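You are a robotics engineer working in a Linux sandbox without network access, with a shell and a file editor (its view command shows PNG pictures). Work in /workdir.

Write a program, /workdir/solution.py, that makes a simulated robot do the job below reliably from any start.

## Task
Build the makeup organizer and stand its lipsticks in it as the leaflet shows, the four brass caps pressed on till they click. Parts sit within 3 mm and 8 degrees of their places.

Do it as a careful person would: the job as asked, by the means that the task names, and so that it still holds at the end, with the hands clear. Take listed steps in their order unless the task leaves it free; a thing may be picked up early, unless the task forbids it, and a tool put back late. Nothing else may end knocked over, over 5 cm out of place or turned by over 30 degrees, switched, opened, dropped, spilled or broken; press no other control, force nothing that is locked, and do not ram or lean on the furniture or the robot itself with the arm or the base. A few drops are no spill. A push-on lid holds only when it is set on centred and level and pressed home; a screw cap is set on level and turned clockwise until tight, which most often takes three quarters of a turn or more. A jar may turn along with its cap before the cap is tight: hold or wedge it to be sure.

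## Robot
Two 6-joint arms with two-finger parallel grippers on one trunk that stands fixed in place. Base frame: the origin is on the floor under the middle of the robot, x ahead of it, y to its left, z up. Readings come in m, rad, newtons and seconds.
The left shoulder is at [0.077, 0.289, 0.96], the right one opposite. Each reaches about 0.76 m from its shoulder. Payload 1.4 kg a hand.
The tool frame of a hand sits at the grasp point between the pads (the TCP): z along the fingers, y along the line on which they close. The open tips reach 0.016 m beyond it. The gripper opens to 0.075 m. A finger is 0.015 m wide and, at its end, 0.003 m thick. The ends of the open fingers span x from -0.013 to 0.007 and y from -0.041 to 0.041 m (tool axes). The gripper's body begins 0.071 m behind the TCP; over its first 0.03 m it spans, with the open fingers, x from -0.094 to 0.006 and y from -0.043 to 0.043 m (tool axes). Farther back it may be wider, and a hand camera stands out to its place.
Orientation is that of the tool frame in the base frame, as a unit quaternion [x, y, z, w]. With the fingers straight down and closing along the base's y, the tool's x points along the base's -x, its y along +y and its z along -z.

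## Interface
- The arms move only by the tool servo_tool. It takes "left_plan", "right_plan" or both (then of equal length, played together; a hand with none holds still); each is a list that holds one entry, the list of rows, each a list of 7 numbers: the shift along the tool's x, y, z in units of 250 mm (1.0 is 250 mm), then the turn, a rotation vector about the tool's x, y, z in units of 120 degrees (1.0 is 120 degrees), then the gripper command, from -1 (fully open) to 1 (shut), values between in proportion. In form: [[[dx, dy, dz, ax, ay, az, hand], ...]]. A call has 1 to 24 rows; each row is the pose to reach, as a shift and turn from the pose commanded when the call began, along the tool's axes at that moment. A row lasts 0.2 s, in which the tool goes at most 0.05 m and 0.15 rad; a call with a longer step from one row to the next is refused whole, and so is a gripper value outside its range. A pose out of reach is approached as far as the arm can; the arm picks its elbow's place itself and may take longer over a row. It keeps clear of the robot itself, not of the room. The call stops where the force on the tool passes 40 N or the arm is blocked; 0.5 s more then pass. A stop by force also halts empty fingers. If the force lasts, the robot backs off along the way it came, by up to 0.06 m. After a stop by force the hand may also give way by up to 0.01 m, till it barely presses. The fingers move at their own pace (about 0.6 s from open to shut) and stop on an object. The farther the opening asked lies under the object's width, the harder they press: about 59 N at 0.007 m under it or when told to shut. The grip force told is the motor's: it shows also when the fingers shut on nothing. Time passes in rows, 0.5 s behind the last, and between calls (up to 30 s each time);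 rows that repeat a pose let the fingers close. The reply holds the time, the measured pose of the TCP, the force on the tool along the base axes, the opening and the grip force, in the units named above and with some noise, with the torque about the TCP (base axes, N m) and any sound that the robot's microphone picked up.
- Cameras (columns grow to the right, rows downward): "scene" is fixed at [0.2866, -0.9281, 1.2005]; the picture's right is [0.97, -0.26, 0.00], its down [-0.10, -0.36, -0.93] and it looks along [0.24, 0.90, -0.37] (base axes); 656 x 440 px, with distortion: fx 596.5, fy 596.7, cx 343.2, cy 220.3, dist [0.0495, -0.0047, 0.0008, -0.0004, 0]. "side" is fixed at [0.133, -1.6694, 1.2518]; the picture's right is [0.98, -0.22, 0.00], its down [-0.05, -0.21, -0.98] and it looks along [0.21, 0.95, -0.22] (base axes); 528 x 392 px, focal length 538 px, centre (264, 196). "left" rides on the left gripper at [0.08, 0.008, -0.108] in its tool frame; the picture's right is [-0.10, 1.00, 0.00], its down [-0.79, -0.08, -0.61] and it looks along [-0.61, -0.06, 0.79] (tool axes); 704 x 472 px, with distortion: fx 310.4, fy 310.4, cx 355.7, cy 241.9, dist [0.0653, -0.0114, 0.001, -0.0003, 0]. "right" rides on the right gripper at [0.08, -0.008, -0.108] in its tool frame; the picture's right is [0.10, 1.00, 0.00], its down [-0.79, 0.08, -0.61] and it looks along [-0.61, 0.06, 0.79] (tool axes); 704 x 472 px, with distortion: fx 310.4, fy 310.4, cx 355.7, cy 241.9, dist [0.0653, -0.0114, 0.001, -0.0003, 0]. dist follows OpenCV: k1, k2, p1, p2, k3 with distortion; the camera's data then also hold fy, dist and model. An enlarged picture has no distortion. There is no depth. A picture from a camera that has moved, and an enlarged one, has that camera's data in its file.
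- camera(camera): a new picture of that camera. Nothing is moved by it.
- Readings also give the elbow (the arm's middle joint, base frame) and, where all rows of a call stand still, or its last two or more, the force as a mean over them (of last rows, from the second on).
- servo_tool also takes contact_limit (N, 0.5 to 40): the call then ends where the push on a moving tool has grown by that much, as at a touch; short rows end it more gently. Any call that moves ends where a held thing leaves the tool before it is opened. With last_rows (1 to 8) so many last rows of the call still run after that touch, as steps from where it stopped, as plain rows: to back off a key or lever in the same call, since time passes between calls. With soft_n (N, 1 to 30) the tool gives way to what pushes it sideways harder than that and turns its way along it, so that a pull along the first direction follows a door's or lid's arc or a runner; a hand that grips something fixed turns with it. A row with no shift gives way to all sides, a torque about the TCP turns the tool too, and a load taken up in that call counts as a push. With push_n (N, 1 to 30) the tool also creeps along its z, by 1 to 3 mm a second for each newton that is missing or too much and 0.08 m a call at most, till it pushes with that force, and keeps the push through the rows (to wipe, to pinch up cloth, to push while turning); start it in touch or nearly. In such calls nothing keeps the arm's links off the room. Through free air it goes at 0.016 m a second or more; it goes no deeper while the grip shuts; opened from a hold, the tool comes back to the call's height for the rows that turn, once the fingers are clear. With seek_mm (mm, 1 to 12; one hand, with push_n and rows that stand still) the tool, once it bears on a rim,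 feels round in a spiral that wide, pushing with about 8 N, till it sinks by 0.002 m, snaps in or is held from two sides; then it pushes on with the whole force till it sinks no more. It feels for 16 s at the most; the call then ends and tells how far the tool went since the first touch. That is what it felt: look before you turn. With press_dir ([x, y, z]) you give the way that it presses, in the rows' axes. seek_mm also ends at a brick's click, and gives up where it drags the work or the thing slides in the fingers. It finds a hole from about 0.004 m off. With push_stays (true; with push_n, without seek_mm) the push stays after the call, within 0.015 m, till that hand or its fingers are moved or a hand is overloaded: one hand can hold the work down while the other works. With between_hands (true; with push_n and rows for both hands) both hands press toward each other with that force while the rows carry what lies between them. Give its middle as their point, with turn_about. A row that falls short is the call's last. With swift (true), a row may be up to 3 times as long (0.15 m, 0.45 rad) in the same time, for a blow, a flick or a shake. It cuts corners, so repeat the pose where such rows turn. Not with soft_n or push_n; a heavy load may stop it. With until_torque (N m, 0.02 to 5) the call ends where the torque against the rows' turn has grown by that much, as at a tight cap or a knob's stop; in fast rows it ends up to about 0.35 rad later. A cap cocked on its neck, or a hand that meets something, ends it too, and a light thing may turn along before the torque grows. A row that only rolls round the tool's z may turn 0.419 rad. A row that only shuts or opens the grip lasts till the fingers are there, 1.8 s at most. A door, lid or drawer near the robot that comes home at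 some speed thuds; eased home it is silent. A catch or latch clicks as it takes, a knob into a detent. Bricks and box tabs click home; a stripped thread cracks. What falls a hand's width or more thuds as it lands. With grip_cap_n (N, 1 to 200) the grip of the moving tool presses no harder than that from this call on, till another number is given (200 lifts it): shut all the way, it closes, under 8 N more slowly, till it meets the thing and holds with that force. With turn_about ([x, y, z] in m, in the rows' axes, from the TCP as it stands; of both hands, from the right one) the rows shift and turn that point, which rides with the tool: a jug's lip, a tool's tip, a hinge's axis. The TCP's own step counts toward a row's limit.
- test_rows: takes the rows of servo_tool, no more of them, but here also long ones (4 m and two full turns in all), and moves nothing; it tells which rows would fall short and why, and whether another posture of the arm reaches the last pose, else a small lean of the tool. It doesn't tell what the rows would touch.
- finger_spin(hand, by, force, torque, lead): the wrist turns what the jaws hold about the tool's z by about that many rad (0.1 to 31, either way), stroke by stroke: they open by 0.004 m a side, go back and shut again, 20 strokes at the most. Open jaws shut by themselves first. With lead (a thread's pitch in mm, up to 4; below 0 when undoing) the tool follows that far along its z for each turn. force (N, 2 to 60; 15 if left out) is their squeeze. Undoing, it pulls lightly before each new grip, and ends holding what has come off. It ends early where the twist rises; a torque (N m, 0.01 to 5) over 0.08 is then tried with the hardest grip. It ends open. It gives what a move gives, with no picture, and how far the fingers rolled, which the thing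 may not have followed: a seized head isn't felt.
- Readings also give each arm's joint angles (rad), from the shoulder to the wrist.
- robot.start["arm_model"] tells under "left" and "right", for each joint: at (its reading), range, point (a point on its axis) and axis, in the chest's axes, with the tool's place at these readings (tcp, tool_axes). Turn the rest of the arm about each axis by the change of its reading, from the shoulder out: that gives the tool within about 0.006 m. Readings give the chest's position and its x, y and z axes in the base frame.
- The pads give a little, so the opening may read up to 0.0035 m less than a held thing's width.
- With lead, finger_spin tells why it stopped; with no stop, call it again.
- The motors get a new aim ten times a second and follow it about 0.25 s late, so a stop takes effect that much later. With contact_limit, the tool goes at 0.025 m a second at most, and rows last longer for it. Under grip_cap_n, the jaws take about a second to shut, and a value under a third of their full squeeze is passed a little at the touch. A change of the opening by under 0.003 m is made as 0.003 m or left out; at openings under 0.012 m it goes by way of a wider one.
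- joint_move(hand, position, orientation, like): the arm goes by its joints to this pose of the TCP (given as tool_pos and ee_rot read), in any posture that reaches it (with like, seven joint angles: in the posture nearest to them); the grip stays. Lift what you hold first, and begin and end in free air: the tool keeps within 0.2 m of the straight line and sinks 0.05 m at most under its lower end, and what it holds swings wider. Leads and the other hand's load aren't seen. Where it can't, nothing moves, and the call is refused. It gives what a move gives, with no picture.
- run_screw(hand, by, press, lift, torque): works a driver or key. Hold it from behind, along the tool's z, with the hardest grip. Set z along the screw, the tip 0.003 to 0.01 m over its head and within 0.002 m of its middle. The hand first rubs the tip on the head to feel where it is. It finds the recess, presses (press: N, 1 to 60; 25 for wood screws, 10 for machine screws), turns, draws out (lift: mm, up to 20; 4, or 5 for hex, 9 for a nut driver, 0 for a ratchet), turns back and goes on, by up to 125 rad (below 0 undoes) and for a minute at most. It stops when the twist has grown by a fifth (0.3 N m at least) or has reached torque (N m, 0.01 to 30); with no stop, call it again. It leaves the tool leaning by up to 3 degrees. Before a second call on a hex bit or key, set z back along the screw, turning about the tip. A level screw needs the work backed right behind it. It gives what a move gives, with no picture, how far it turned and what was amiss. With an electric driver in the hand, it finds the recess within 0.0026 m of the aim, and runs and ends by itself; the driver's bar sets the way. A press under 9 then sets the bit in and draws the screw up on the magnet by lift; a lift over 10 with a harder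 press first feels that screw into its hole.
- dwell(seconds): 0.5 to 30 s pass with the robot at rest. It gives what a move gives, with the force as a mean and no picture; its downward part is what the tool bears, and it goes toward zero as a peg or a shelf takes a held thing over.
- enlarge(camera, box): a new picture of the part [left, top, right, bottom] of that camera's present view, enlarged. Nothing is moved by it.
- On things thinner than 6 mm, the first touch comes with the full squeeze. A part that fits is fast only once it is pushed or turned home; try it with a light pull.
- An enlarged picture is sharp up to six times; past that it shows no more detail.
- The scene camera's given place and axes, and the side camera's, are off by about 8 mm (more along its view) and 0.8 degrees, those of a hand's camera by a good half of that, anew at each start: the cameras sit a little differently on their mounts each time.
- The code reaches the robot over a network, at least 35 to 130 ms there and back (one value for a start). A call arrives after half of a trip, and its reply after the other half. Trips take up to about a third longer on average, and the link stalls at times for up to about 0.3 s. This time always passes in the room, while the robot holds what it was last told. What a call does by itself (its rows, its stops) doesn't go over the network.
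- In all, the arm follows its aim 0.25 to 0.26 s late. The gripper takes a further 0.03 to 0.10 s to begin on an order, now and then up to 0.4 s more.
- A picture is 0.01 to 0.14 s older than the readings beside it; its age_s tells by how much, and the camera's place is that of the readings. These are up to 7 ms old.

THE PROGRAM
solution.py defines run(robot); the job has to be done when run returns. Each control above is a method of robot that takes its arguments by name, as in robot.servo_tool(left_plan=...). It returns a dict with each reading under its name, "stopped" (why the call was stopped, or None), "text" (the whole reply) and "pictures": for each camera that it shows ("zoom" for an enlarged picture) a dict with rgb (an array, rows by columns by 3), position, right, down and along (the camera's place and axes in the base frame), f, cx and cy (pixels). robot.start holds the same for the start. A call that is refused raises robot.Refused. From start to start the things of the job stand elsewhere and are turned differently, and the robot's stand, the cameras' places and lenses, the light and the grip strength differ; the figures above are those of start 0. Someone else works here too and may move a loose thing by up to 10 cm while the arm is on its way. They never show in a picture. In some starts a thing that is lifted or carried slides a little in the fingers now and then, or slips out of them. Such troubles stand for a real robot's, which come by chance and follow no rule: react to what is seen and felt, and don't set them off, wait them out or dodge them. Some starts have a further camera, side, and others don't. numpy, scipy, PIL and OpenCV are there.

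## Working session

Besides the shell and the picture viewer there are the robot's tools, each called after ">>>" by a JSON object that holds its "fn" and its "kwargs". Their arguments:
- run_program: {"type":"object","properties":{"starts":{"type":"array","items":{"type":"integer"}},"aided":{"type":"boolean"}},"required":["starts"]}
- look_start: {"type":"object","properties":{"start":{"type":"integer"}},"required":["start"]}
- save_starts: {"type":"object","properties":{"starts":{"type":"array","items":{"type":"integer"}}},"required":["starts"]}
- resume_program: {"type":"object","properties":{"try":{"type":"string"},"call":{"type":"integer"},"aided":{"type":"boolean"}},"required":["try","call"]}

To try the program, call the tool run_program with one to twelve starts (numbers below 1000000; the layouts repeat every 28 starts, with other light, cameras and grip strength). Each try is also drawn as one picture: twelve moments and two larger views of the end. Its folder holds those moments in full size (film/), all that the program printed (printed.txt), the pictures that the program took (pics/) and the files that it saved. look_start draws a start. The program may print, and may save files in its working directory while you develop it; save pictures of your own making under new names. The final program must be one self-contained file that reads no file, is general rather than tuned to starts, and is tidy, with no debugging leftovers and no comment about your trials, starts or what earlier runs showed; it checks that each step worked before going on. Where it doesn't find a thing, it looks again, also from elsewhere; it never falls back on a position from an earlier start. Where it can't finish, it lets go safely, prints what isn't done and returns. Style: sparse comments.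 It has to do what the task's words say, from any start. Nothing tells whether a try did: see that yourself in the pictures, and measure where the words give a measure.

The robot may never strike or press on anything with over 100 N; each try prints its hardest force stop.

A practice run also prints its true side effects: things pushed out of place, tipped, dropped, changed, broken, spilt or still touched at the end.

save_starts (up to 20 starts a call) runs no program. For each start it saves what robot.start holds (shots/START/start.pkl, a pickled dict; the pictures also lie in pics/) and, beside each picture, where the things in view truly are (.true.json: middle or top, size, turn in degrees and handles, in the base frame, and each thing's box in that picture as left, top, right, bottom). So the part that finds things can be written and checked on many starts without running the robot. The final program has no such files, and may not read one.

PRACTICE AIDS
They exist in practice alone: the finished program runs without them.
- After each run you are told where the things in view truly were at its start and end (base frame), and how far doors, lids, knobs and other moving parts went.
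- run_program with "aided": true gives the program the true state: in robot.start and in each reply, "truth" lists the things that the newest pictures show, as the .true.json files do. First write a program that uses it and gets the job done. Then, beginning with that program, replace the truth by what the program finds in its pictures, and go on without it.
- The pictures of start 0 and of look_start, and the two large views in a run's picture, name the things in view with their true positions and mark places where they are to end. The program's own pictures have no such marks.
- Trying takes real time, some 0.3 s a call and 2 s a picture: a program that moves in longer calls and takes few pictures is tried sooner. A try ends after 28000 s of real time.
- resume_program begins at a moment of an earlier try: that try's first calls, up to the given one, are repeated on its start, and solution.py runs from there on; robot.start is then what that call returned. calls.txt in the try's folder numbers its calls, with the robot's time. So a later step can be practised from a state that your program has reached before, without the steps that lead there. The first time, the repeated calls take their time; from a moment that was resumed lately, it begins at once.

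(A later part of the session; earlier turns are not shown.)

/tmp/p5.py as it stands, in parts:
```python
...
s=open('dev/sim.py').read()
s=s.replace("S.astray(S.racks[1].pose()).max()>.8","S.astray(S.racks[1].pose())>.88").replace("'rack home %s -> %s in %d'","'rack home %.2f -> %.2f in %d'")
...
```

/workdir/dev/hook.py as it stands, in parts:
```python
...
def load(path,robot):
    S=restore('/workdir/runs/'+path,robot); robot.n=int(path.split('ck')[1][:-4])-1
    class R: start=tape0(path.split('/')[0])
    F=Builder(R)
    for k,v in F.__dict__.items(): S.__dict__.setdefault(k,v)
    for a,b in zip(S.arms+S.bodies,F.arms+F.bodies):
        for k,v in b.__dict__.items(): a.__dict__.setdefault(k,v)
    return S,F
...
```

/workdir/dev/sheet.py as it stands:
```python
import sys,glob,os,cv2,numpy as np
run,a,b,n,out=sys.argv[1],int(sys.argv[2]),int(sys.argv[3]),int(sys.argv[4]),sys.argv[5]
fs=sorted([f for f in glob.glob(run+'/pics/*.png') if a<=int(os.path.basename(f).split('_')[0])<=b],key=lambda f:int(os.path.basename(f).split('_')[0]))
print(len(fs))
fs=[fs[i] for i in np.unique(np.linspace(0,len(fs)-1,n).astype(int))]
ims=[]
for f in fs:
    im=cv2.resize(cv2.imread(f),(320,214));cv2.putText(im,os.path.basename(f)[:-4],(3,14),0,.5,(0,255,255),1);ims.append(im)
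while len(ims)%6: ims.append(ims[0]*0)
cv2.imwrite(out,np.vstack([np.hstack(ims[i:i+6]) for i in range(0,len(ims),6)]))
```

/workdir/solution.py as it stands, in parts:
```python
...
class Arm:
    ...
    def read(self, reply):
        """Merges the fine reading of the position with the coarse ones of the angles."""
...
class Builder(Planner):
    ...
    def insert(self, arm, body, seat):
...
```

View /tmp/s311.png

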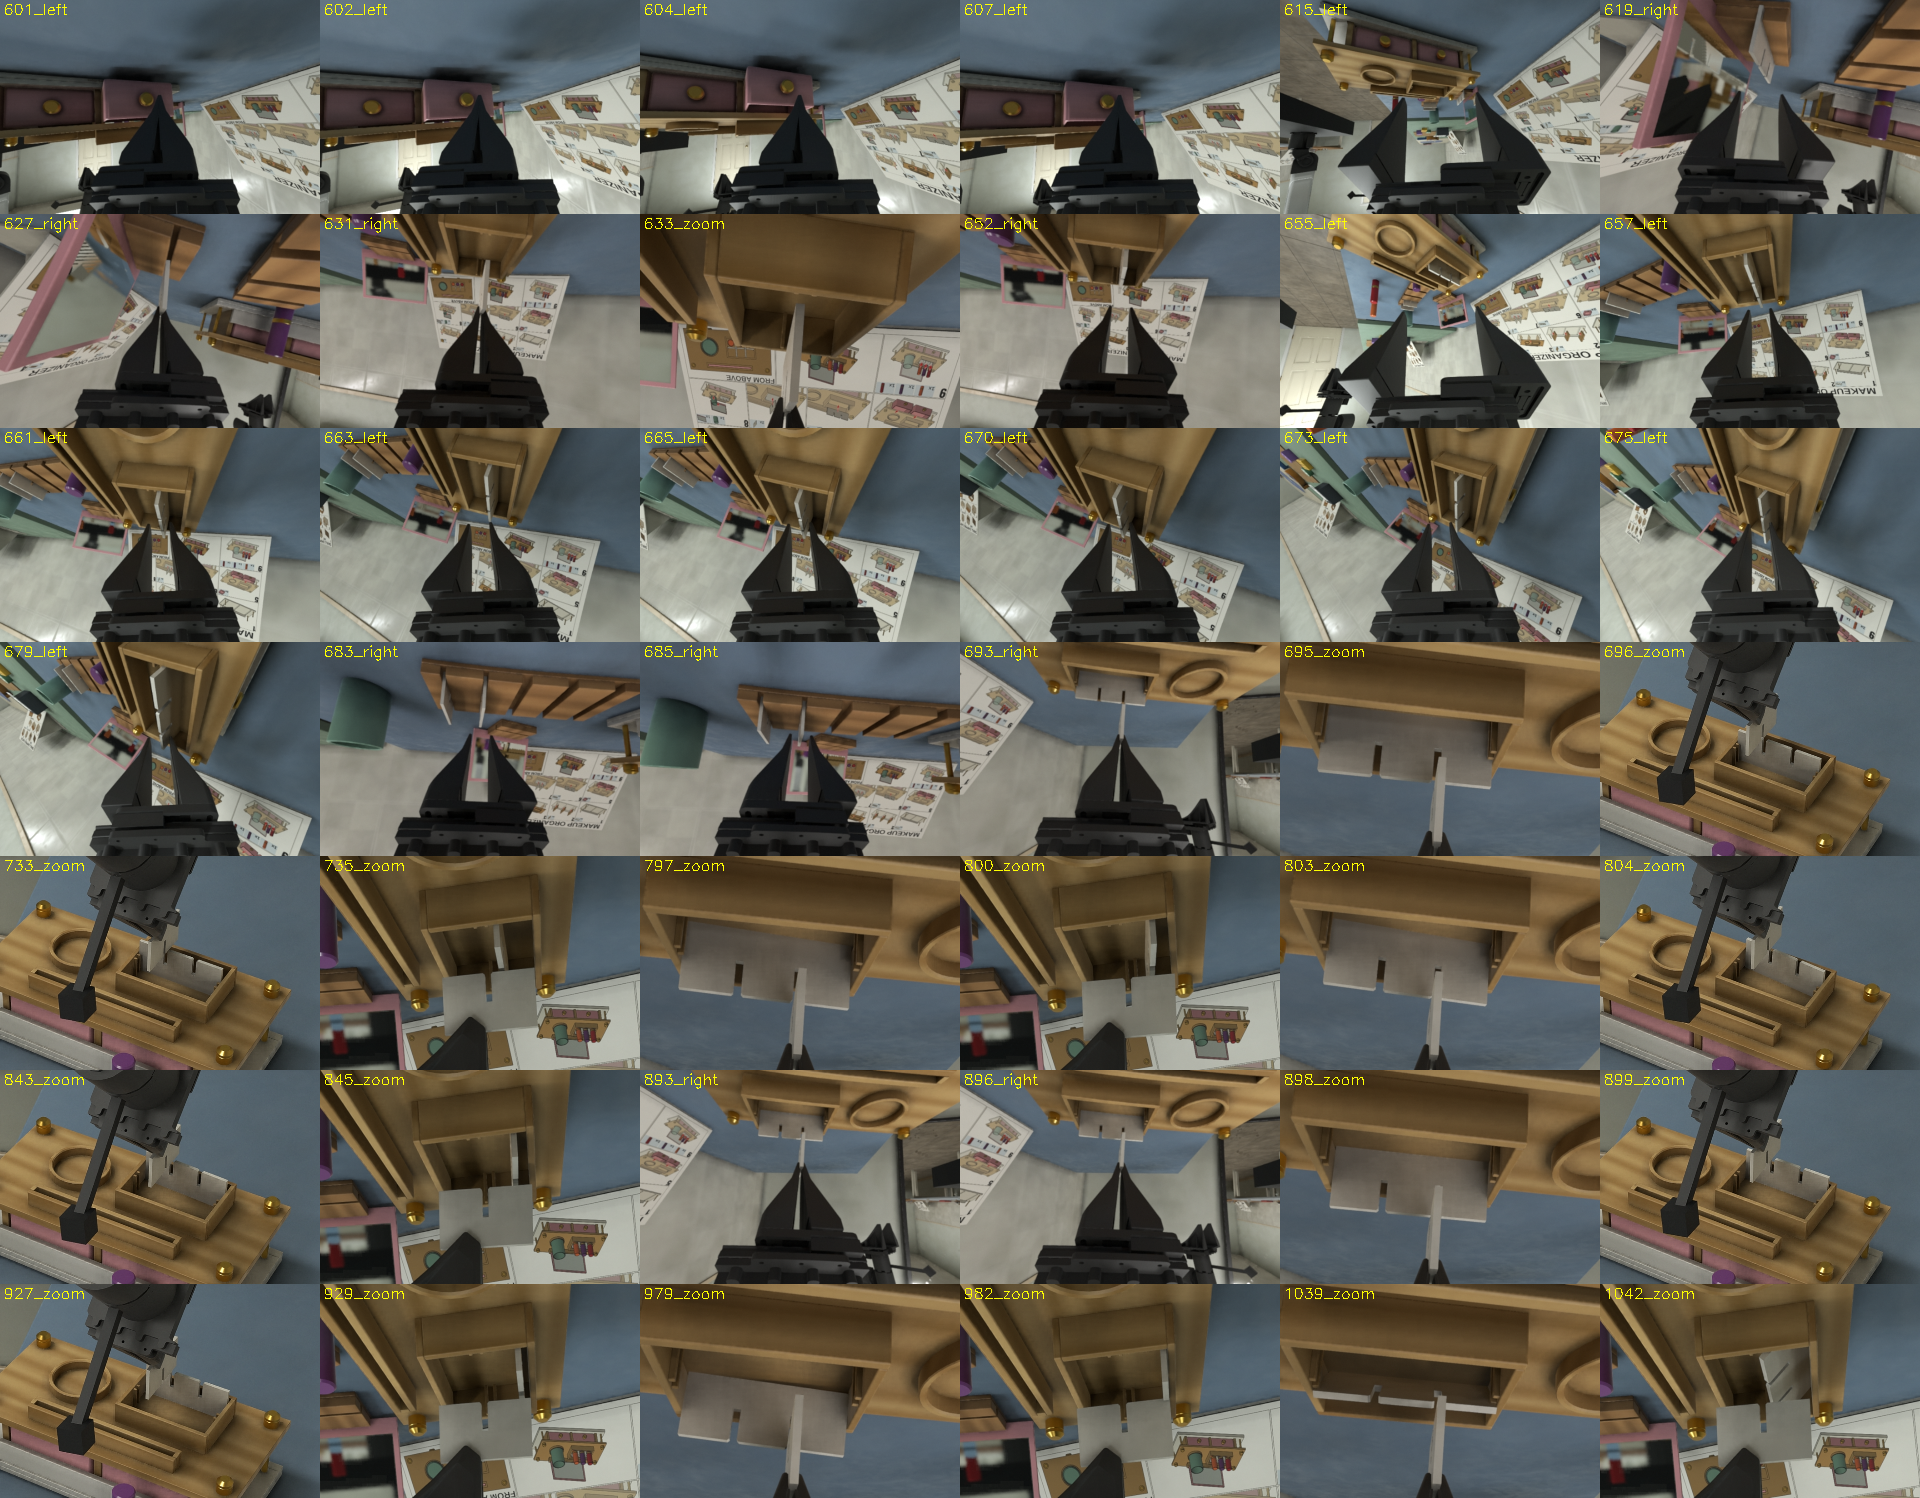

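```bash
cd /workdir; ls -l --time-style=+%d_%T runs/038_start311/pics | awk '{print $6,$7}' | sort -k2 -n | awk 'NR%150==0'; for d in runs/03[4-7]_*; do echo $d $(tail -1 $d/calls.txt | cut -d' ' -f1,2) $(stat -c %y $d/solution.py | cut -c12-16) $(stat -c %y $d/printed.txt | cut -c12-16) $(grep -c "is built" $d/printed.txt); done | cut -c6- | column -c 200; nproc; python dev/sheet.py runs/038_start311 628 656 12 /tmp/s311b.png; ls runs/038_start311/pics | grep -E '^6[2-5][0-9]_.*png'; sed -n 1,121p dev/src/fz_fit.py
```

```text
01_00:00:00 303_zoom.json
01_00:00:00 652_right.json
01_00:00:00 1353_zoom.json
01_00:00:00 2104_zoom.json
01_00:00:00 2605_zoom.json
01_00:00:00 3406_zoom.json
01_00:00:00 3634_zoom.json
01_00:00:00 3809_scene.json
2
5
621_right.png
627_right.png
631_right.png
633_zoom.png
634_zoom.png
652_right.png
655_left.png
657_left.png
659_left.png


# ---------------------------------------------------------------- fitting a part in

ALONG, ACROSS, YAW = np.eye(6)[[0, 1, 5]]
# Length, bearing from the leading corner to the other, and tilt of the plates that go in corner first.
LEAD_IN = {WALL: (.11, -90 * DEG, 3 * DEG), LONG: (.083, 0, 5 * DEG), MIRROR: (.14, 0, 3 * DEG)}


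class Fitting:
    """A held part on its way into a seat. Its state is the shift and turn of a frame on it from that frame's place."""

    def __init__(self, arm, body, seat, attempt):
        self.arm, self.body, self.seat, self.attempt = arm, body, seat, attempt
        self.aim, self.push, self.span = np.array([0, 0, seat.mouth + 5 * MM, 0, 0, 0]), np.zeros(3), 0
        self.frame, self.lever = mm(0, 60, 23) @ seat.axes if seat.short else seat.axes, body.shape.radius
        if body.shape in LEAD_IN:
            self.lever, bearing, tilt = LEAD_IN[body.shape]
            self.aim[[0, 4]] = 5 * MM, -tilt
            frames = spin(bearing + np.pi * np.arange(2 - (body.shape is WALL))) @ pose(-EX * self.lever / 2)
            self.frame = frames[arm.solve(self.tool(self.aim, frames))[1].argmax()]
        self.foot = apply(body.local, self.frame[:3, 3])

    def state(self):
        return twist(inv(self.seat.pose() @ self.frame) @ self.body.pose() @ self.frame)

    def height(self, axis):
        state = self.state()
        return state[axis] + max(-state[4] * self.span, 0)

    def tool(self, state, frame=None):
        frame = self.frame if frame is None else frame
        return self.seat.pose() @ frame @ pose(state[:3]) @ turn(state[3:]) @ inv(self.body.local @ frame)

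    def drive(self, state, rest=2):
        axes = (self.seat.pose() @ self.frame)[:3, :3]
        self.arm.play([self.arm.solve(self.tool(state))[0]], axes @ self.push, self.foot, rest, free=False)
        log('     drive', state / np.repeat([MM, DEG], 3), self.state() / np.repeat([MM, DEG], 3))

    def rub(self, axis, point, swept):
        """Slides the caught part toward a state under a light push; True if it gets past the catch."""
        now, top, scale = self.state(), self.height(axis), np.array([1, 1, 1, 1, 1, self.lever])
        target = np.where(swept, now, self.aim)
        target[axis] = now[axis] - 5 * MM
        ahead = miss = (point - now) * swept * scale
        for k in range(7):
            target += unit(miss) / scale * (1.5 + .3 * k) * MM
            self.drive(target, 1)
            if self.height(axis) < top - 1.5 * MM:
                self.aim = np.where(swept, self.state(), self.aim)
                return True
            miss = (point - self.state()) * swept * scale
            if miss @ unit(ahead) < .3 * MM:
                break
        return False

    def waypoints(self, sweeps):
        for sweep in sweeps:
            yield self.aim
            sweep = sweep / [1, 1, 1, 1, 1, self.lever] * (2.5 + .8 * self.attempt) * MM
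            yield from self.aim + np.outer((1, -1) if (self.aim - self.state()) @ sweep > 0 else (-1, 1), sweep)

    def advance(self, axis, enough, end, *sweeps):
        """Lowers one coordinate toward the end till it is low enough. Where the part catches, it is swept about."""
        points, caught, lead = iter(()), np.inf, 8 * MM
        while self.height(axis) > enough:
            before, target = self.height(axis), self.aim.copy()
            target[axis] = max(self.state()[axis] - lead, end)
            wanted = min(self.state()[axis] - target[axis], 8 * MM)
            self.drive(target)
            if self.height(axis) < max(before - max(wanted / 3, MM), enough):
                continue
            if not sweeps and lead < 15 * MM and target[axis] > end:
                lead += 5 * MM
                continue
            if self.height(axis) < caught - 4 * MM:
                points, caught = self.waypoints(sweeps), self.height(axis)
            if not any(self.rub(axis, point, np.any(sweeps, 0)) for point in points):
                log('   caught', axis, self.state() / np.repeat([MM, DEG], 3))
                return False
        self.aim[axis] = self.state()[axis] - MM
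        log('   passed', axis, self.state() / np.repeat([MM, DEG], 3))
        return True

    def lead_in(self):
        """One corner goes in and along to the slot's end; then the other is swung over the slot."""
        mouth = self.seat.mouth
        if not self.advance(2, mouth - 2.8 * MM, mouth - 6 * MM, ACROSS):
            return False
        if self.body.shape is not LONG:
            self.aim[1] = self.state()[1]
        self.aim[2] = max(self.state()[2], mouth - 5 * MM) - MM
        self.push = -EX * .8 - EZ * .3
        self.advance(0, 1.2 * MM, -2 * MM, *[ACROSS] * (self.body.shape is LONG))
        self.aim[[0, 1, 4]] = -MM, self.state()[1], -min(mouth / 2.4, 4 * MM) / self.lever
        self.span = self.lever
        self.advance(2, mouth - min(mouth / 3, 3.5 * MM), mouth - 10 * MM, YAW)
        self.aim[[0, 4]], self.push = (self.state()[0] + .3 * MM, 0), np.zeros(3)
        return True

    def run(self):
        """True if the part went in."""
        seat, shape = self.seat, self.body.shape
        sweeps = [ALONG, ACROSS] if shape in (SHORT, DRAWER) or self.attempt % 2 == 0 else [(ALONG + s * ACROSS) * .7 for s in (1, -1)]
        if shape in LEAD_IN and not self.lead_in() or shape is SHORT and not self.advance(2, 19.5 * MM, 0, ACROSS, ALONG):
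            return False
        sweeps = [YAW] if shape in LEAD_IN else [] if shape in LIPSTICKS or not seat.mouth else sweeps + [YAW] * (shape is DECK)
        enough = seat.short + min((seat.mouth - seat.short) * .55, 12 * MM)
        if seat.mouth and not self.advance(2, enough, seat.short - 3 * MM, *sweeps):
            return False
        if shape is CAP and seat.parent and length(self.state()[:2]) > 4.5 * MM:
            # It has slid down beside its rod.
            self.drive(np.r_[self.state()[:2], seat.mouth + 6 * MM, self.aim[3:]])
            return False
        if shape in LIPSTICKS and seat.parent:
            self.advance(2, 6 * MM, 3 * MM)
            self.aim[2] = 2 * MM
            self.arm.settle(self.tool(self.aim), self.foot, .8 * MM, 4)
        elif shape is not CAP or not seat.parent:
            self.advance(2, seat.short + .6 * MM, seat.short - 3 * MM)
        return Truebash: column: command not found
```

```bash
cd /workdir; for d in runs/03[5-7]_*; do echo -n "${d#runs/} $(tail -1 $d/calls.txt | cut -d' ' -f1,2) $(stat -c %y $d/solution.py | cut -c12-16)-$(stat -c %y $d/printed.txt | cut -c12-16) b$(grep -c 'is built' $d/printed.txt) | "; done; python - <<E
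import cv2,numpy as np
fs=['631_right','633_zoom','634_zoom','652_right','655_left','657_left']
ims=[cv2.resize(cv2.imread('runs/038_start311/pics/%s.png'%f),(640,428)) for f in fs]
cv2.imwrite('/tmp/s311b.png',np.vstack([np.hstack(ims[:3]),np.hstack(ims[3:])]))
E
```

```text
035_start164 825 1559.5 02:53-03:34 b1 | 035_start165 1364 2131.0 02:53-03:47 b1 | 035_start166 1555 3008.6 02:52-04:00 b0 | 035_start167 797 1443.6 02:52-03:33 b1 | 035_start168 798 1468.5 02:53-03:31 b1 | 035_start169 782 1451.0 02:53-03:32 b1 | 035_start170 1018 1809.0 02:53-03:38 b1 | 035_start171 1053 1951.1 02:53-03:43 b1 | 035_start172 787 1455.6 02:53-03:32 b1 | 035_start173 1014 1867.6 02:53-03:40 b1 | 035_start174 894 1697.9 02:52-03:36 b1 | 035_start175 954 1853.4 02:52-03:39 b1 | 036_start176 816 1464.6 04:20-04:59 b1 | 036_start177 1336 2427.0 04:20-05:18 b0 | 036_start178 863 1498.7 04:21-05:00 b1 | 036_start180 1081 1915.5 04:20-05:11 b1 | 036_start182 784 1401.8 04:20-04:57 b1 | 036_start184 884 1558.4 04:21-05:03 b1 | 036_start186 771 1390.0 04:20-04:55 b1 | 036_start188 1253 2188.7 04:21-05:17 b0 | 036_start190 878 1609.4 04:20-05:03 b1 | 036_start191 849 1472.7 04:20-04:58 b1 | 036_start194 776 1386.9 04:20-04:56 b1 | 036_start203 893 1589.9 04:21-05:03 b1 | 037_start205 1476 3109.3 05:33-06:46 b0 | 037_start207 830 1462.4 05:33-06:13 b1 | 037_start209 816 1527.4 05:34-06:16 b1 | 037_start211 1000 2608.5 05:34-06:49 b0 | 037_start213 1553 3404.8 05:33-06:45 b0 | 037_start215 894 1684.0 05:33-06:17 b1 | 037_start216 1094 1934.8 05:33-06:23 b1 | 037_start217 774 1381.2 05:33-06:09 b1 | 037_start220 776 1469.9 05:34-06:14 b1 | 037_start221 925 1602.2 05:33-06:17 b1 | 037_start223 774 1455.0 05:34-06:15 b1 | 037_start225 797 1446.2 05:33-06:12 b1 | 
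```

View /tmp/s311b.png

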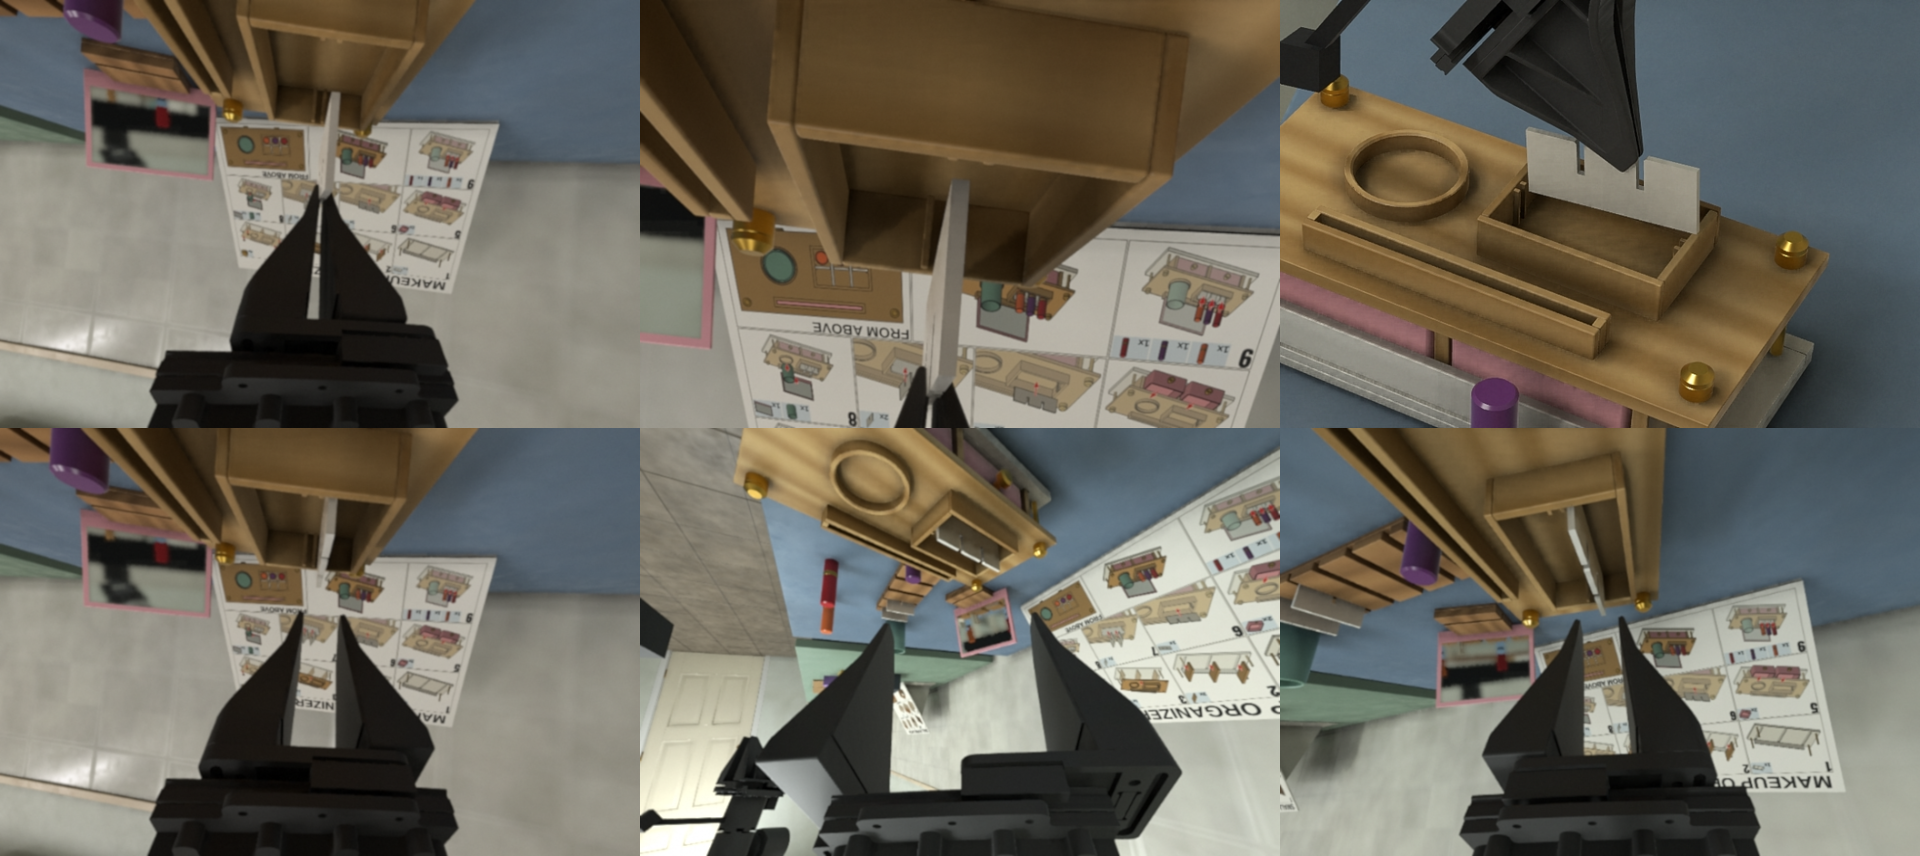

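```bash
cd /workdir; cat dev/chal.py; python - <<'E'
import glob,re,numpy as np
for f in sorted(glob.glob('runs/03[2-7]_*/printed.txt')):
    L=open(f).read().splitlines()
    for i,l in enumerate(L):
        if 'placed long divider' in l:
            j=i
            while j>0 and 'passed' not in L[j] and 'caught' not in L[j]: j-=1
            s=np.array(re.findall(r'-?\d+\.?\d*',L[j].split('[')[1].split(']')[0]),float)
            p=np.array(re.findall(r'-?\d+\.?\d*',l.split('[')[1].split(']')[0]),float)
            print(f[5:17],'ends %.1f %.1f z %.1f roll %.1f'%(s[1],s[1]+83*np.radians(s[5]),s[2],s[3]),'| placed',p.round(1))
E
python - <<'E'
import json,sys,numpy as np
sys.path.insert(0,'/workdir')
import solution as S
j=json.load(open('/workdir/runs/038_start311/pics/3809_scene.json'));print(list(j)[:20])
E
ls runs/038_start311/pics | sort -n | grep png | tail -40 | tr '\n' ' '; tail -30 runs/038_start311/calls.txt | tr '\n' ';'
```

```text
# chal.py runs...: digests the snapshots in which a large thing matched badly
exec(open('/workdir/dev/replay.py').read())
import re,time
def log(*a):
    if a[0].strip() in ('relocated',) or VERB[0]: print('     ',*[str(x)[:200] for x in a])
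VERB[0]=False
for run in sys.argv[1:]:
    R=Player(run,0,0); L=open(f'/workdir/runs/{run}/log.txt').read().splitlines(); todo=[]; hit=None
    for l in L:
        if l.startswith('  look'): hit=[(n,q,a) for n,q,a in re.findall(r'(base|wall rac|mirror r) ([\d.]+)/(\d+)',l) if int(a)>100 and float(q)<=.5]
        if l.startswith('  picture') and hit: todo.append((int(l.split()[1]),hit)); hit=None
    cks=sorted(int(p.split('ck')[-1][:-4]) for p in glob.glob(f'/workdir/runs/{run}/ck*.pkl'))
    for n,hit in [x for x in todo if x[0]>=int(os.environ.get("FROM",0))][:12]:
        p=f'/workdir/runs/{run}/snap{n}.pkl'
        if not os.path.exists(p):
            if n+1 not in cks: continue
            p=f'/workdir/runs/{run}/ck{n+1}.pkl'
        S=restore(p,R); S.robot=None; nm,k,r=R.T[n-1-R.off]; pic=decode(r)['pictures']; pic=pic.get('zoom') or pic[k['camera']]
        cam=[c for c in S.fixed+[a.camera for a in S.arms] if c.name==k['camera']][0]
        t=time.time(); print(run,n,nm,k['camera'],hit,flush=True); seen=_digest(S,View(pic,cam)); print('      %.1fs'%(time.time()-t),[b.name for b in seen if b in (S.base,*S.racks)])
['position', 'right', 'down', 'along', 'f', 'cx', 'cy', 'fy', 'dist', 'model', 'age_s']
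3747_right.png 3748_scene.png 3751_right.png 3752_scene.png 3755_right.png 3756_scene.png 3759_right.png 3760_scene.png 3763_right.png 3764_scene.png 3767_right.png 3768_scene.png 3771_right.png 3772_scene.png 3775_right.png 3776_scene.png 3779_right.png 3780_scene.png 3783_right.png 3784_scene.png 3787_right.png 3788_scene.png 3792_right.png 3793_scene.png 3796_right.png 3797_scene.png 3800_right.png 3801_scene.png 3804_right.png 3805_scene.png 3808_right.png 3809_scene.png 3812_right.png 3813_scene.png 3816_right.png 3817_scene.png 3820_right.png 3821_scene.png 3824_right.png 3825_scene.png 3728 5461.7 s camera;3729 5462.9 s servo_tool;3730 5463.7 s joint_move;3731 5463.8 s camera;3732 5465.0 s camera;3733 5466.4 s servo_tool;3734 5467.2 s joint_move;3735 5467.3 s camera;3736 5468.5 s camera;3737 5469.7 s servo_tool;3738 5470.5 s joint_move;3739 5470.6 s camera;3740 5471.6 s camera;3741 5473.1 s servo_tool;3742 5473.9 s joint_move;3743 5473.9 s camera;3744 5475.5 s camera;3745 5476.7 s servo_tool;3746 5477.5 s joint_move;3747 5477.6 s camera;3748 5479.1 s camera;3749 5480.4 s servo_tool;3750 5481.2 s joint_move;3751 5481.2 s camera;3752 5482.3 s camera;3753 5483.6 s servo_tool;3754 5484.4 s joint_move;3755 5484.5 s camera;3756 5485.9 s camera;3757 5487.2 s servo_tool;
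```

View /tmp/s304b.png

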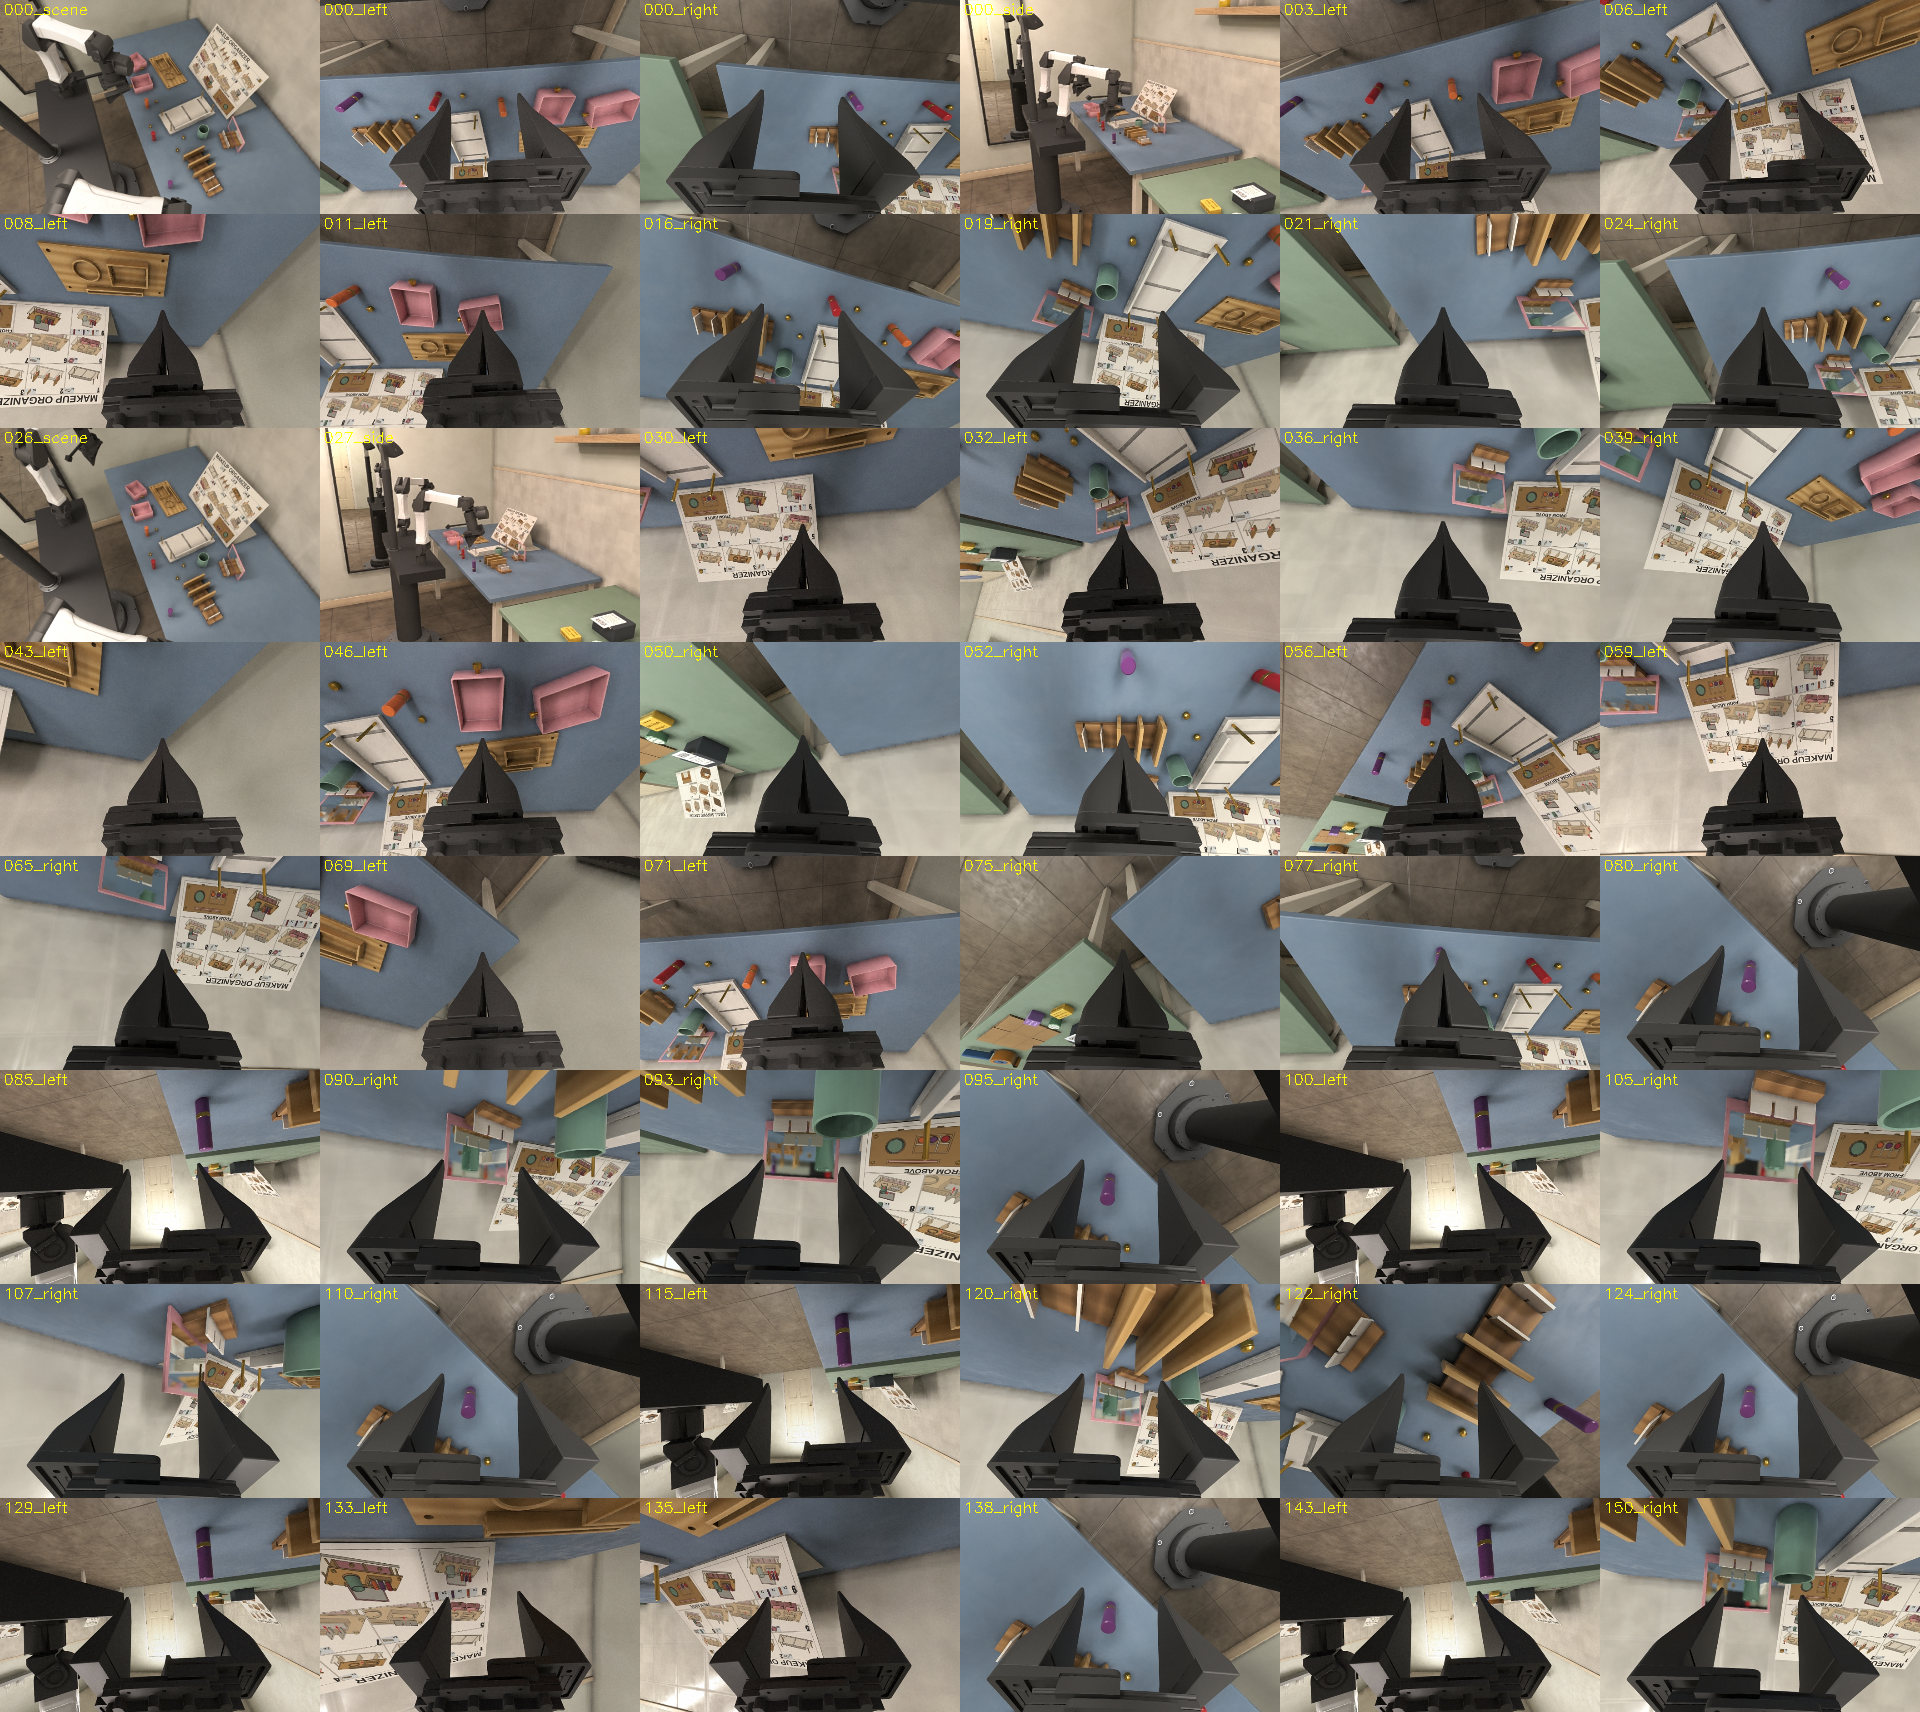

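```bash
cd /workdir; python - <<'E'
import glob,re,numpy as np
num=lambda l: np.array(re.findall(r'-?\d+\.?\d*',l.split('[')[1].split(']')[0]),float)
for f in sorted(glob.glob('runs/03[2-7]_*/log.txt')):
    L=open(f).read().splitlines()
    for i,l in enumerate(L):
        if 'placed long divider' in l:
            j=i
            while j>0 and 'passed' not in L[j] and 'caught' not in L[j]: j-=1
            s=num(L[j]);p=num(l)
            k=j
            while k>0 and ' scene [' not in L[k]: k-=1
            n=sum('drive' in x for x in L[k:j])
            print(f[5:17],'ends %5.1f %5.1f z %5.1f roll %5.1f n %2d'%(s[1],s[1]+83*np.radians(s[5]),s[2],s[3],n),'| placed',p.round(1))
E
grep -n "^LONG\|^DECK" -A8 dev/src/b_shapes.py | head -40; grep -h "TROUBLE" runs/03[5-7]_*/log.txt | cut -c1-70 | sed 's/row [0-9]*//' | sort | uniq -c | sort -rn | head -40
```

```text
032_start112 ends   0.1   0.3 z   0.5 roll  -0.1 n 11 | placed [ 0.  -1.9  0.1 -3.7  0.1  0.5]
032_start114 ends   0.7   0.2 z   1.4 roll  -0.1 n 16 | placed [ 0.1 -0.3 -0.2 -0.   0.  -0.2]
032_start115 ends  -0.6   0.5 z   0.5 roll   0.3 n  8 | placed [-0.1  0.3  0.1  0.5 -0.1 -0.2]
032_start116 ends   0.5   2.2 z   0.6 roll   0.1 n 12 | placed [-0.  -2.5 -0.1 -4.3 -0.2  0.6]
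032_start116 ends   0.6   0.4 z  -0.3 roll   0.3 n  7 | placed [-0.3 -2.2 -0.4 -3.5 -0.  -0.2]
032_start117 ends  -0.1   0.1 z  -0.2 roll  -0.2 n  8 | placed [-0.  -2.   0.  -3.6 -0.   1. ]
032_start117 ends  -0.3  -3.4 z   0.2 roll   0.3 n 18 | placed [ 0.1  0.1 -0.  -0.7  0.  -0.3]
032_start118 ends   1.2  -0.7 z   1.3 roll   0.1 n 11 | placed [-0.1 -1.8  0.1 -2.8 -0.2  0.1]
032_start119 ends  -0.6   2.3 z   9.5 roll   0.1 n 10 | placed [-0.1 -0.4 -0.2 -0.4 -0.1 -0.3]
032_start120 ends  -0.2  -0.6 z  -0.6 roll   0.1 n  6 | placed [-0.  -0.4 -0.1 -0.2 -0.2  0.2]
032_start121 ends   0.8  -0.9 z   0.3 roll   0.2 n 22 | placed [ 0.  -0.1 -0.1  0.2 -0.1 -0.6]
032_start124 ends  -1.6   0.1 z  -1.2 roll  -1.1 n 55 | placed [-0.3  0.4 -0.   0.1  0.2 -0.2]
032_start134 ends   1.1   0.2 z  -0.5 roll  -0.3 n  9 | placed [-0.  -0.1 -0.1  0.2 -0.2 -0.4]
033_start150 ends   0.0   0.1 z   0.8 roll   0.2 n  7 | placed [-0.1 -0.8 -0.1 -2.2 -0.2  0. ]
033_start151 ends  -0.1  -0.4 z   0.1 roll  -0.1 n  5 | placed [-0.1 -1.6 -0.1 -3.4 -0.  -0.4]
033_start154 ends  -0.5  -0.4 z   0.6 roll  -0.1 n  8 | placed [ 0.1 -0.7 -0.2 -2.2 -0.2 -0. ]
033_start155 ends   0.1  -0.0 z  -1.4 roll   0.2 n  8 | placed [ 0.2 -1.8  0.  -3.7  0.2 -0.3]
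033_start156 ends   2.2   1.4 z  -0.4 roll  -0.2 n 12 | placed [ 0.  -1.7 -0.1 -3.4 -0.1 -0.1]
033_start157 ends  -0.6  -0.6 z   0.4 roll  -0.1 n  7 | placed [ 0.3  0.1 -0.5 -0.2  0.1  0.3]
033_start158 ends   0.5   0.6 z  -0.1 roll  -0.1 n  9 | placed [ 0.1 -1.2 -0.2 -3.  -0.   0. ]
033_start160 ends   2.0  -0.1 z   0.5 roll   0.3 n 21 | placed [  5.1  -2.3  -9.2   0.3 -13.4   3.2]
033_start160 ends  -0.1  -0.0 z  -0.4 roll  -0.1 n  7 | placed [ 0.  -2.2 -0.1 -4.5 -0.4  0.2]
033_start161 ends   0.0  -0.4 z   0.8 roll  -0.2 n 20 | placed [-0.1  0.4  0.   0.2  0.   0.3]
033_start163 ends   0.6   1.0 z   0.3 roll  -0.2 n  7 | placed [-0.1 -0.2  0.1  0.4 -0.1 -0.1]
035_start164 ends   0.8   0.5 z   0.1 roll   0.3 n  5 | placed [ 0.   0.   0.2 -0.9  0.   0.2]
035_start165 ends   0.2   1.1 z   0.6 roll  -0.1 n  8 | placed [-0.  -0.8 -0.  -1.8 -0.2  0.5]
035_start166 ends  -0.5  -0.7 z   0.0 roll  -0.1 n  8 | placed [ 0.3  0.2 -0.4  0.2 -0.  -0. ]
035_start167 ends   0.2   0.3 z  -0.3 roll   0.1 n  6 | placed [ 0.1 -0.4 -0.3 -1.8  0.1 -0. ]
035_start168 ends   1.4   1.6 z   0.1 roll   0.1 n 12 | placed [ 0.1 -0.1 -0.3  0.1 -0.2  0.2]
035_start169 ends  -0.6  -0.4 z   0.6 roll   0.1 n  9 | placed [-0.   0.2 -0.3 -0.1 -0.1  0.1]
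035_start170 ends  -7.9  -8.2 z   0.3 roll   0.1 n 15 | placed [ 2.7  7.6  1.4 -1.1  0.1 -0.8]
035_start170 ends  -0.5   0.9 z  -0.6 roll  -0.0 n 10 | placed [ 0.1  1.8 -0.1  3.2 -0.   0.4]
035_start171 ends   0.1  -1.0 z   0.1 roll   0.1 n  7 | placed [ 0.1  0.5 -0.2  0.2 -0.4  0.1]
035_start172 ends  -1.5  -1.4 z   1.5 roll   0.3 n 20 | placed [ 0.1 -0.8  0.1 -1.1 -0.2  0.3]
035_start173 ends   2.8   1.5 z   3.5 roll   0.4 n 25 | placed [ 0.1 -0.2  0.   0.6  0.1 -0.4]
035_start174 ends   0.2   0.1 z   0.4 roll   0.7 n  5 | placed [-0.1 -0.9  0.3 -2.2 -0.1  0.4]
035_start175 ends   1.6   0.5 z  -0.1 roll  -0.3 n 14 | placed [-0.   0.1  0.2  0.6 -0.1 -0.3]
036_start176 ends   0.7   0.6 z  -0.0 roll   0.2 n  5 | placed [ 0.  -0.6 -0.1  0.1  0.  -0. ]
036_start177 ends  -2.7  -0.7 z   2.5 roll  -0.2 n 23 | placed [-0.  -0.1 -0.3 -0.3 -0.4  0.2]
036_start178 ends   0.1   0.2 z   0.0 roll  -0.0 n  7 | placed [-0.  -2.2 -0.1 -4.4 -0.2  0.2]
036_start178 ends  -0.3  -0.3 z   1.1 roll  -0.0 n  7 | placed [-0.1 -1.9 -0.  -3.8 -0.3  0.2]
036_start180 ends   0.2  -0.4 z   0.6 roll   0.2 n 11 | placed [ 1.6 -1.5 -3.9  0.9 -5.5  2.9]
036_start180 ends   1.0   1.0 z  -0.8 roll  -0.1 n  7 | placed [ 0.1  2.1 -0.1  3.1 -0.1 -0.2]
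036_start182 ends   0.9   1.1 z   0.1 roll  -0.0 n  7 | placed [ 0.2 -1.6 -0.3 -2.7  0.1  0.2]
036_start184 ends  -0.2  -0.1 z  -0.4 roll   0.0 n  8 | placed [ 0.1 -1.  -0.2 -2.7 -0.   0. ]
036_start186 ends   1.1   3.2 z  -0.0 roll   0.1 n 15 | placed [ 0.1 -1.5 -0.2 -2.5 -0.   0.9]
036_start188 ends  -0.0  -2.1 z   1.3 roll   0.6 n 17 | placed [-0.3 -1.5 -0.3  0.2 -0.4  1.8]
036_start190 ends   0.3   0.6 z   0.2 roll  -0.2 n  9 | placed [-0.1 -1.4  0.4 -2.  -0.   1.2]
036_start191 ends  -0.8  -0.4 z   3.2 roll  -0.2 n 10 | placed [-0.1  0.5  0.3  0.2 -0.  -0.1]
036_start194 ends   1.1   3.7 z   2.2 roll  -0.1 n 22 | placed [ 0.1 -1.5 -0.4 -2.6 -0.   0.6]
036_start203 ends  -0.1   2.1 z  -1.3 roll  -0.0 n  8 | placed [-0.1  0.2  0.2 -0.  -0.1  0.8]
037_start205 ends  -0.8  -0.4 z   0.6 roll  -0.3 n  6 | placed [-0.1 -0.1  0.2  1.4  0.   0.4]
037_start207 ends   0.5   0.0 z   0.4 roll  -0.2 n  9 | placed [-0.  -1.1  0.1 -2.4 -0.1 -0.1]
037_start209 ends  -1.1   1.2 z  -0.0 roll  -0.1 n 15 | placed [ 0.2 -0.  -0.3 -0.1 -0.1  0.5]
037_start213 ends   1.1   0.6 z  -0.0 roll   0.0 n  8 | placed [ 0.1  0.7 -0.1  0.3  0.4 -0.3]
037_start215 ends   0.5   1.7 z   1.3 roll  -0.1 n  9 | placed [ 0.4 -2.4 -0.1 -4.1 -0.1  0.9]
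037_start215 ends  -1.2  -1.1 z  -0.0 roll  -0.3 n  6 | placed [-0.  -1.9 -0.2 -3.4  0.1 -0.1]
037_start216 ends   9.1   9.3 z   0.6 roll   0.1 n 17 | placed [ 0.2  8.   0.2 -3.5 -0.2  1. ]
037_start216 ends   0.3   0.5 z   0.2 roll   0.1 n  7 | placed [ 0.1 -1.  -0.3 -2.5 -0.1  0.1]
037_start217 ends  -1.0   0.2 z   0.4 roll  -0.4 n  9 | placed [ 0.   0.2 -0.3 -0.   0.4  0.5]
037_start220 ends   1.1   0.8 z   0.5 roll  -0.1 n  6 | placed [-0.1  0.5  0.2  0.4 -0.   0.2]
037_start221 ends   0.0   0.3 z   0.0 roll   0.2 n  9 | placed [-0.   0.1 -0.1  0.6 -0.1  0.4]
037_start223 ends   0.1   0.2 z   0.4 roll   0.1 n  9 | placed [ 0.2  0.4 -0.4  0.   0.2 -0. ]
037_start225 ends   2.5   0.5 z   3.7 roll  -0.0 n 19 | placed [ 0.   0.2 -0.2  0.1 -0.2 -0.3]
200:DECK = Shape('wood', [(-135, 135, -65, 65, 0, 8)] + fence(-42, -14, 41.9, 27.4, 4.1, 4.1, 8, 30)
201-             + fence(0, 46, 70.7, 2.9, 4.1, 5.2, 8, 24)
202-             + [(x, x + 2.8, y, y + 2.2, 8, 29.3) for x in (-83.9, -2.9) for y in (-18.1, -12.1)],
203-             [(mm(x, y, 0), [(3.6, 8.01), (3.6, 8)], 'wood') for x, y in RODS]
204-             + [(mm(58, -12, 0), [(29.4, 8), (29.4, 17.6), (25.7, 17.6), (25.7, 8)], 'wood')])
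205-WALL = Shape('wood', [(-4, 4, -55, 55, 0, 56)], pitch=1.5)
206:LONG = Shape('white', [(-41.5, 41.5, -1.5, 1.5, 0, 17)] + slotted(-41.5, 41.5, 1.5, 17, 34, [(-14.4, 1.8), (14.4, 1.8)]),
207-             bevel=.2, pitch=1.)
208-SHORT = Shape('white', [(-1.5, 1.5, -27, 27, 17, 34), (-1.5, 1.5, -27, -1.8, 0, 17), (-1.5, 1.5, 1.8, 27, 0, 17)],
209-              bevel=.2, pitch=1.)
210-MIRROR = Shape('pink', [(-70, 70, -2.5, 2.5, 0, 110)], pitch=1.5)
211-MIRROR.inner = MIRROR.inner[((abs(MIRROR.inner[:, 0]) > 64 * MM) | (MIRROR.inner[:, 2] > 104 * MM)) & (MIRROR.inner[:, 2] > 15 * MM)]
212-DRAWER_BLOCK = Shape('pink', [(-45, 45, -46.5, 61.7, 0, 47)])
213-DRAWER = Shape('pink', [(-45, 45, -46.5, 61.7, 0, 2)] + fence(0, 7.6, 42.2, 51.3, 2.8, 2.8, 2, 47),
214-               [(mm(0, -46.5, 23) @ turn(EX * 90 * DEG), [(3.9, 0), (3.9, 7.5), (7.8, 7.5), (7.8, 13.5), (5.8, 15.5), (0, 15.5)],
     29 TROUBLE a part is not to be found 
     21 TROUBLE no way to move the wall 
     16 TROUBLE the short divider is not where it was 
     12 TROUBLE the drawer is not shut 
      7 TROUBLE the left arm was stopped: out of reach 
      7 TROUBLE the cap is not where it was 
      5 TROUBLE the right arm was stopped: out of reach 
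      4 TROUBLE the wall has moved 
      3 TROUBLE the red lipstick has moved 
      3 TROUBLE the mirror rack has moved 
      3 TROUBLE the fingers missed the short divider 
      3 TROUBLE the drawer is not where it was 
      3 TROUBLE no way to move the short divider 
      2 TROUBLE the short divider has moved 
      2 TROUBLE the fingers missed the cap 
      2 TROUBLE the cap did not go in 
      2 TROUBLE no free route for the left arm 
      1 TROUBLE the right arm was stopped: stopped in  (right hand): the 
      1 TROUBLE the fingers missed the long divider 
      1 TROUBLE the deck is not where it was 
      1 TROUBLE the cup is not where it was 
      1 TROUBLE the cap has moved 
      1 TROUBLE the cap did not click 
```

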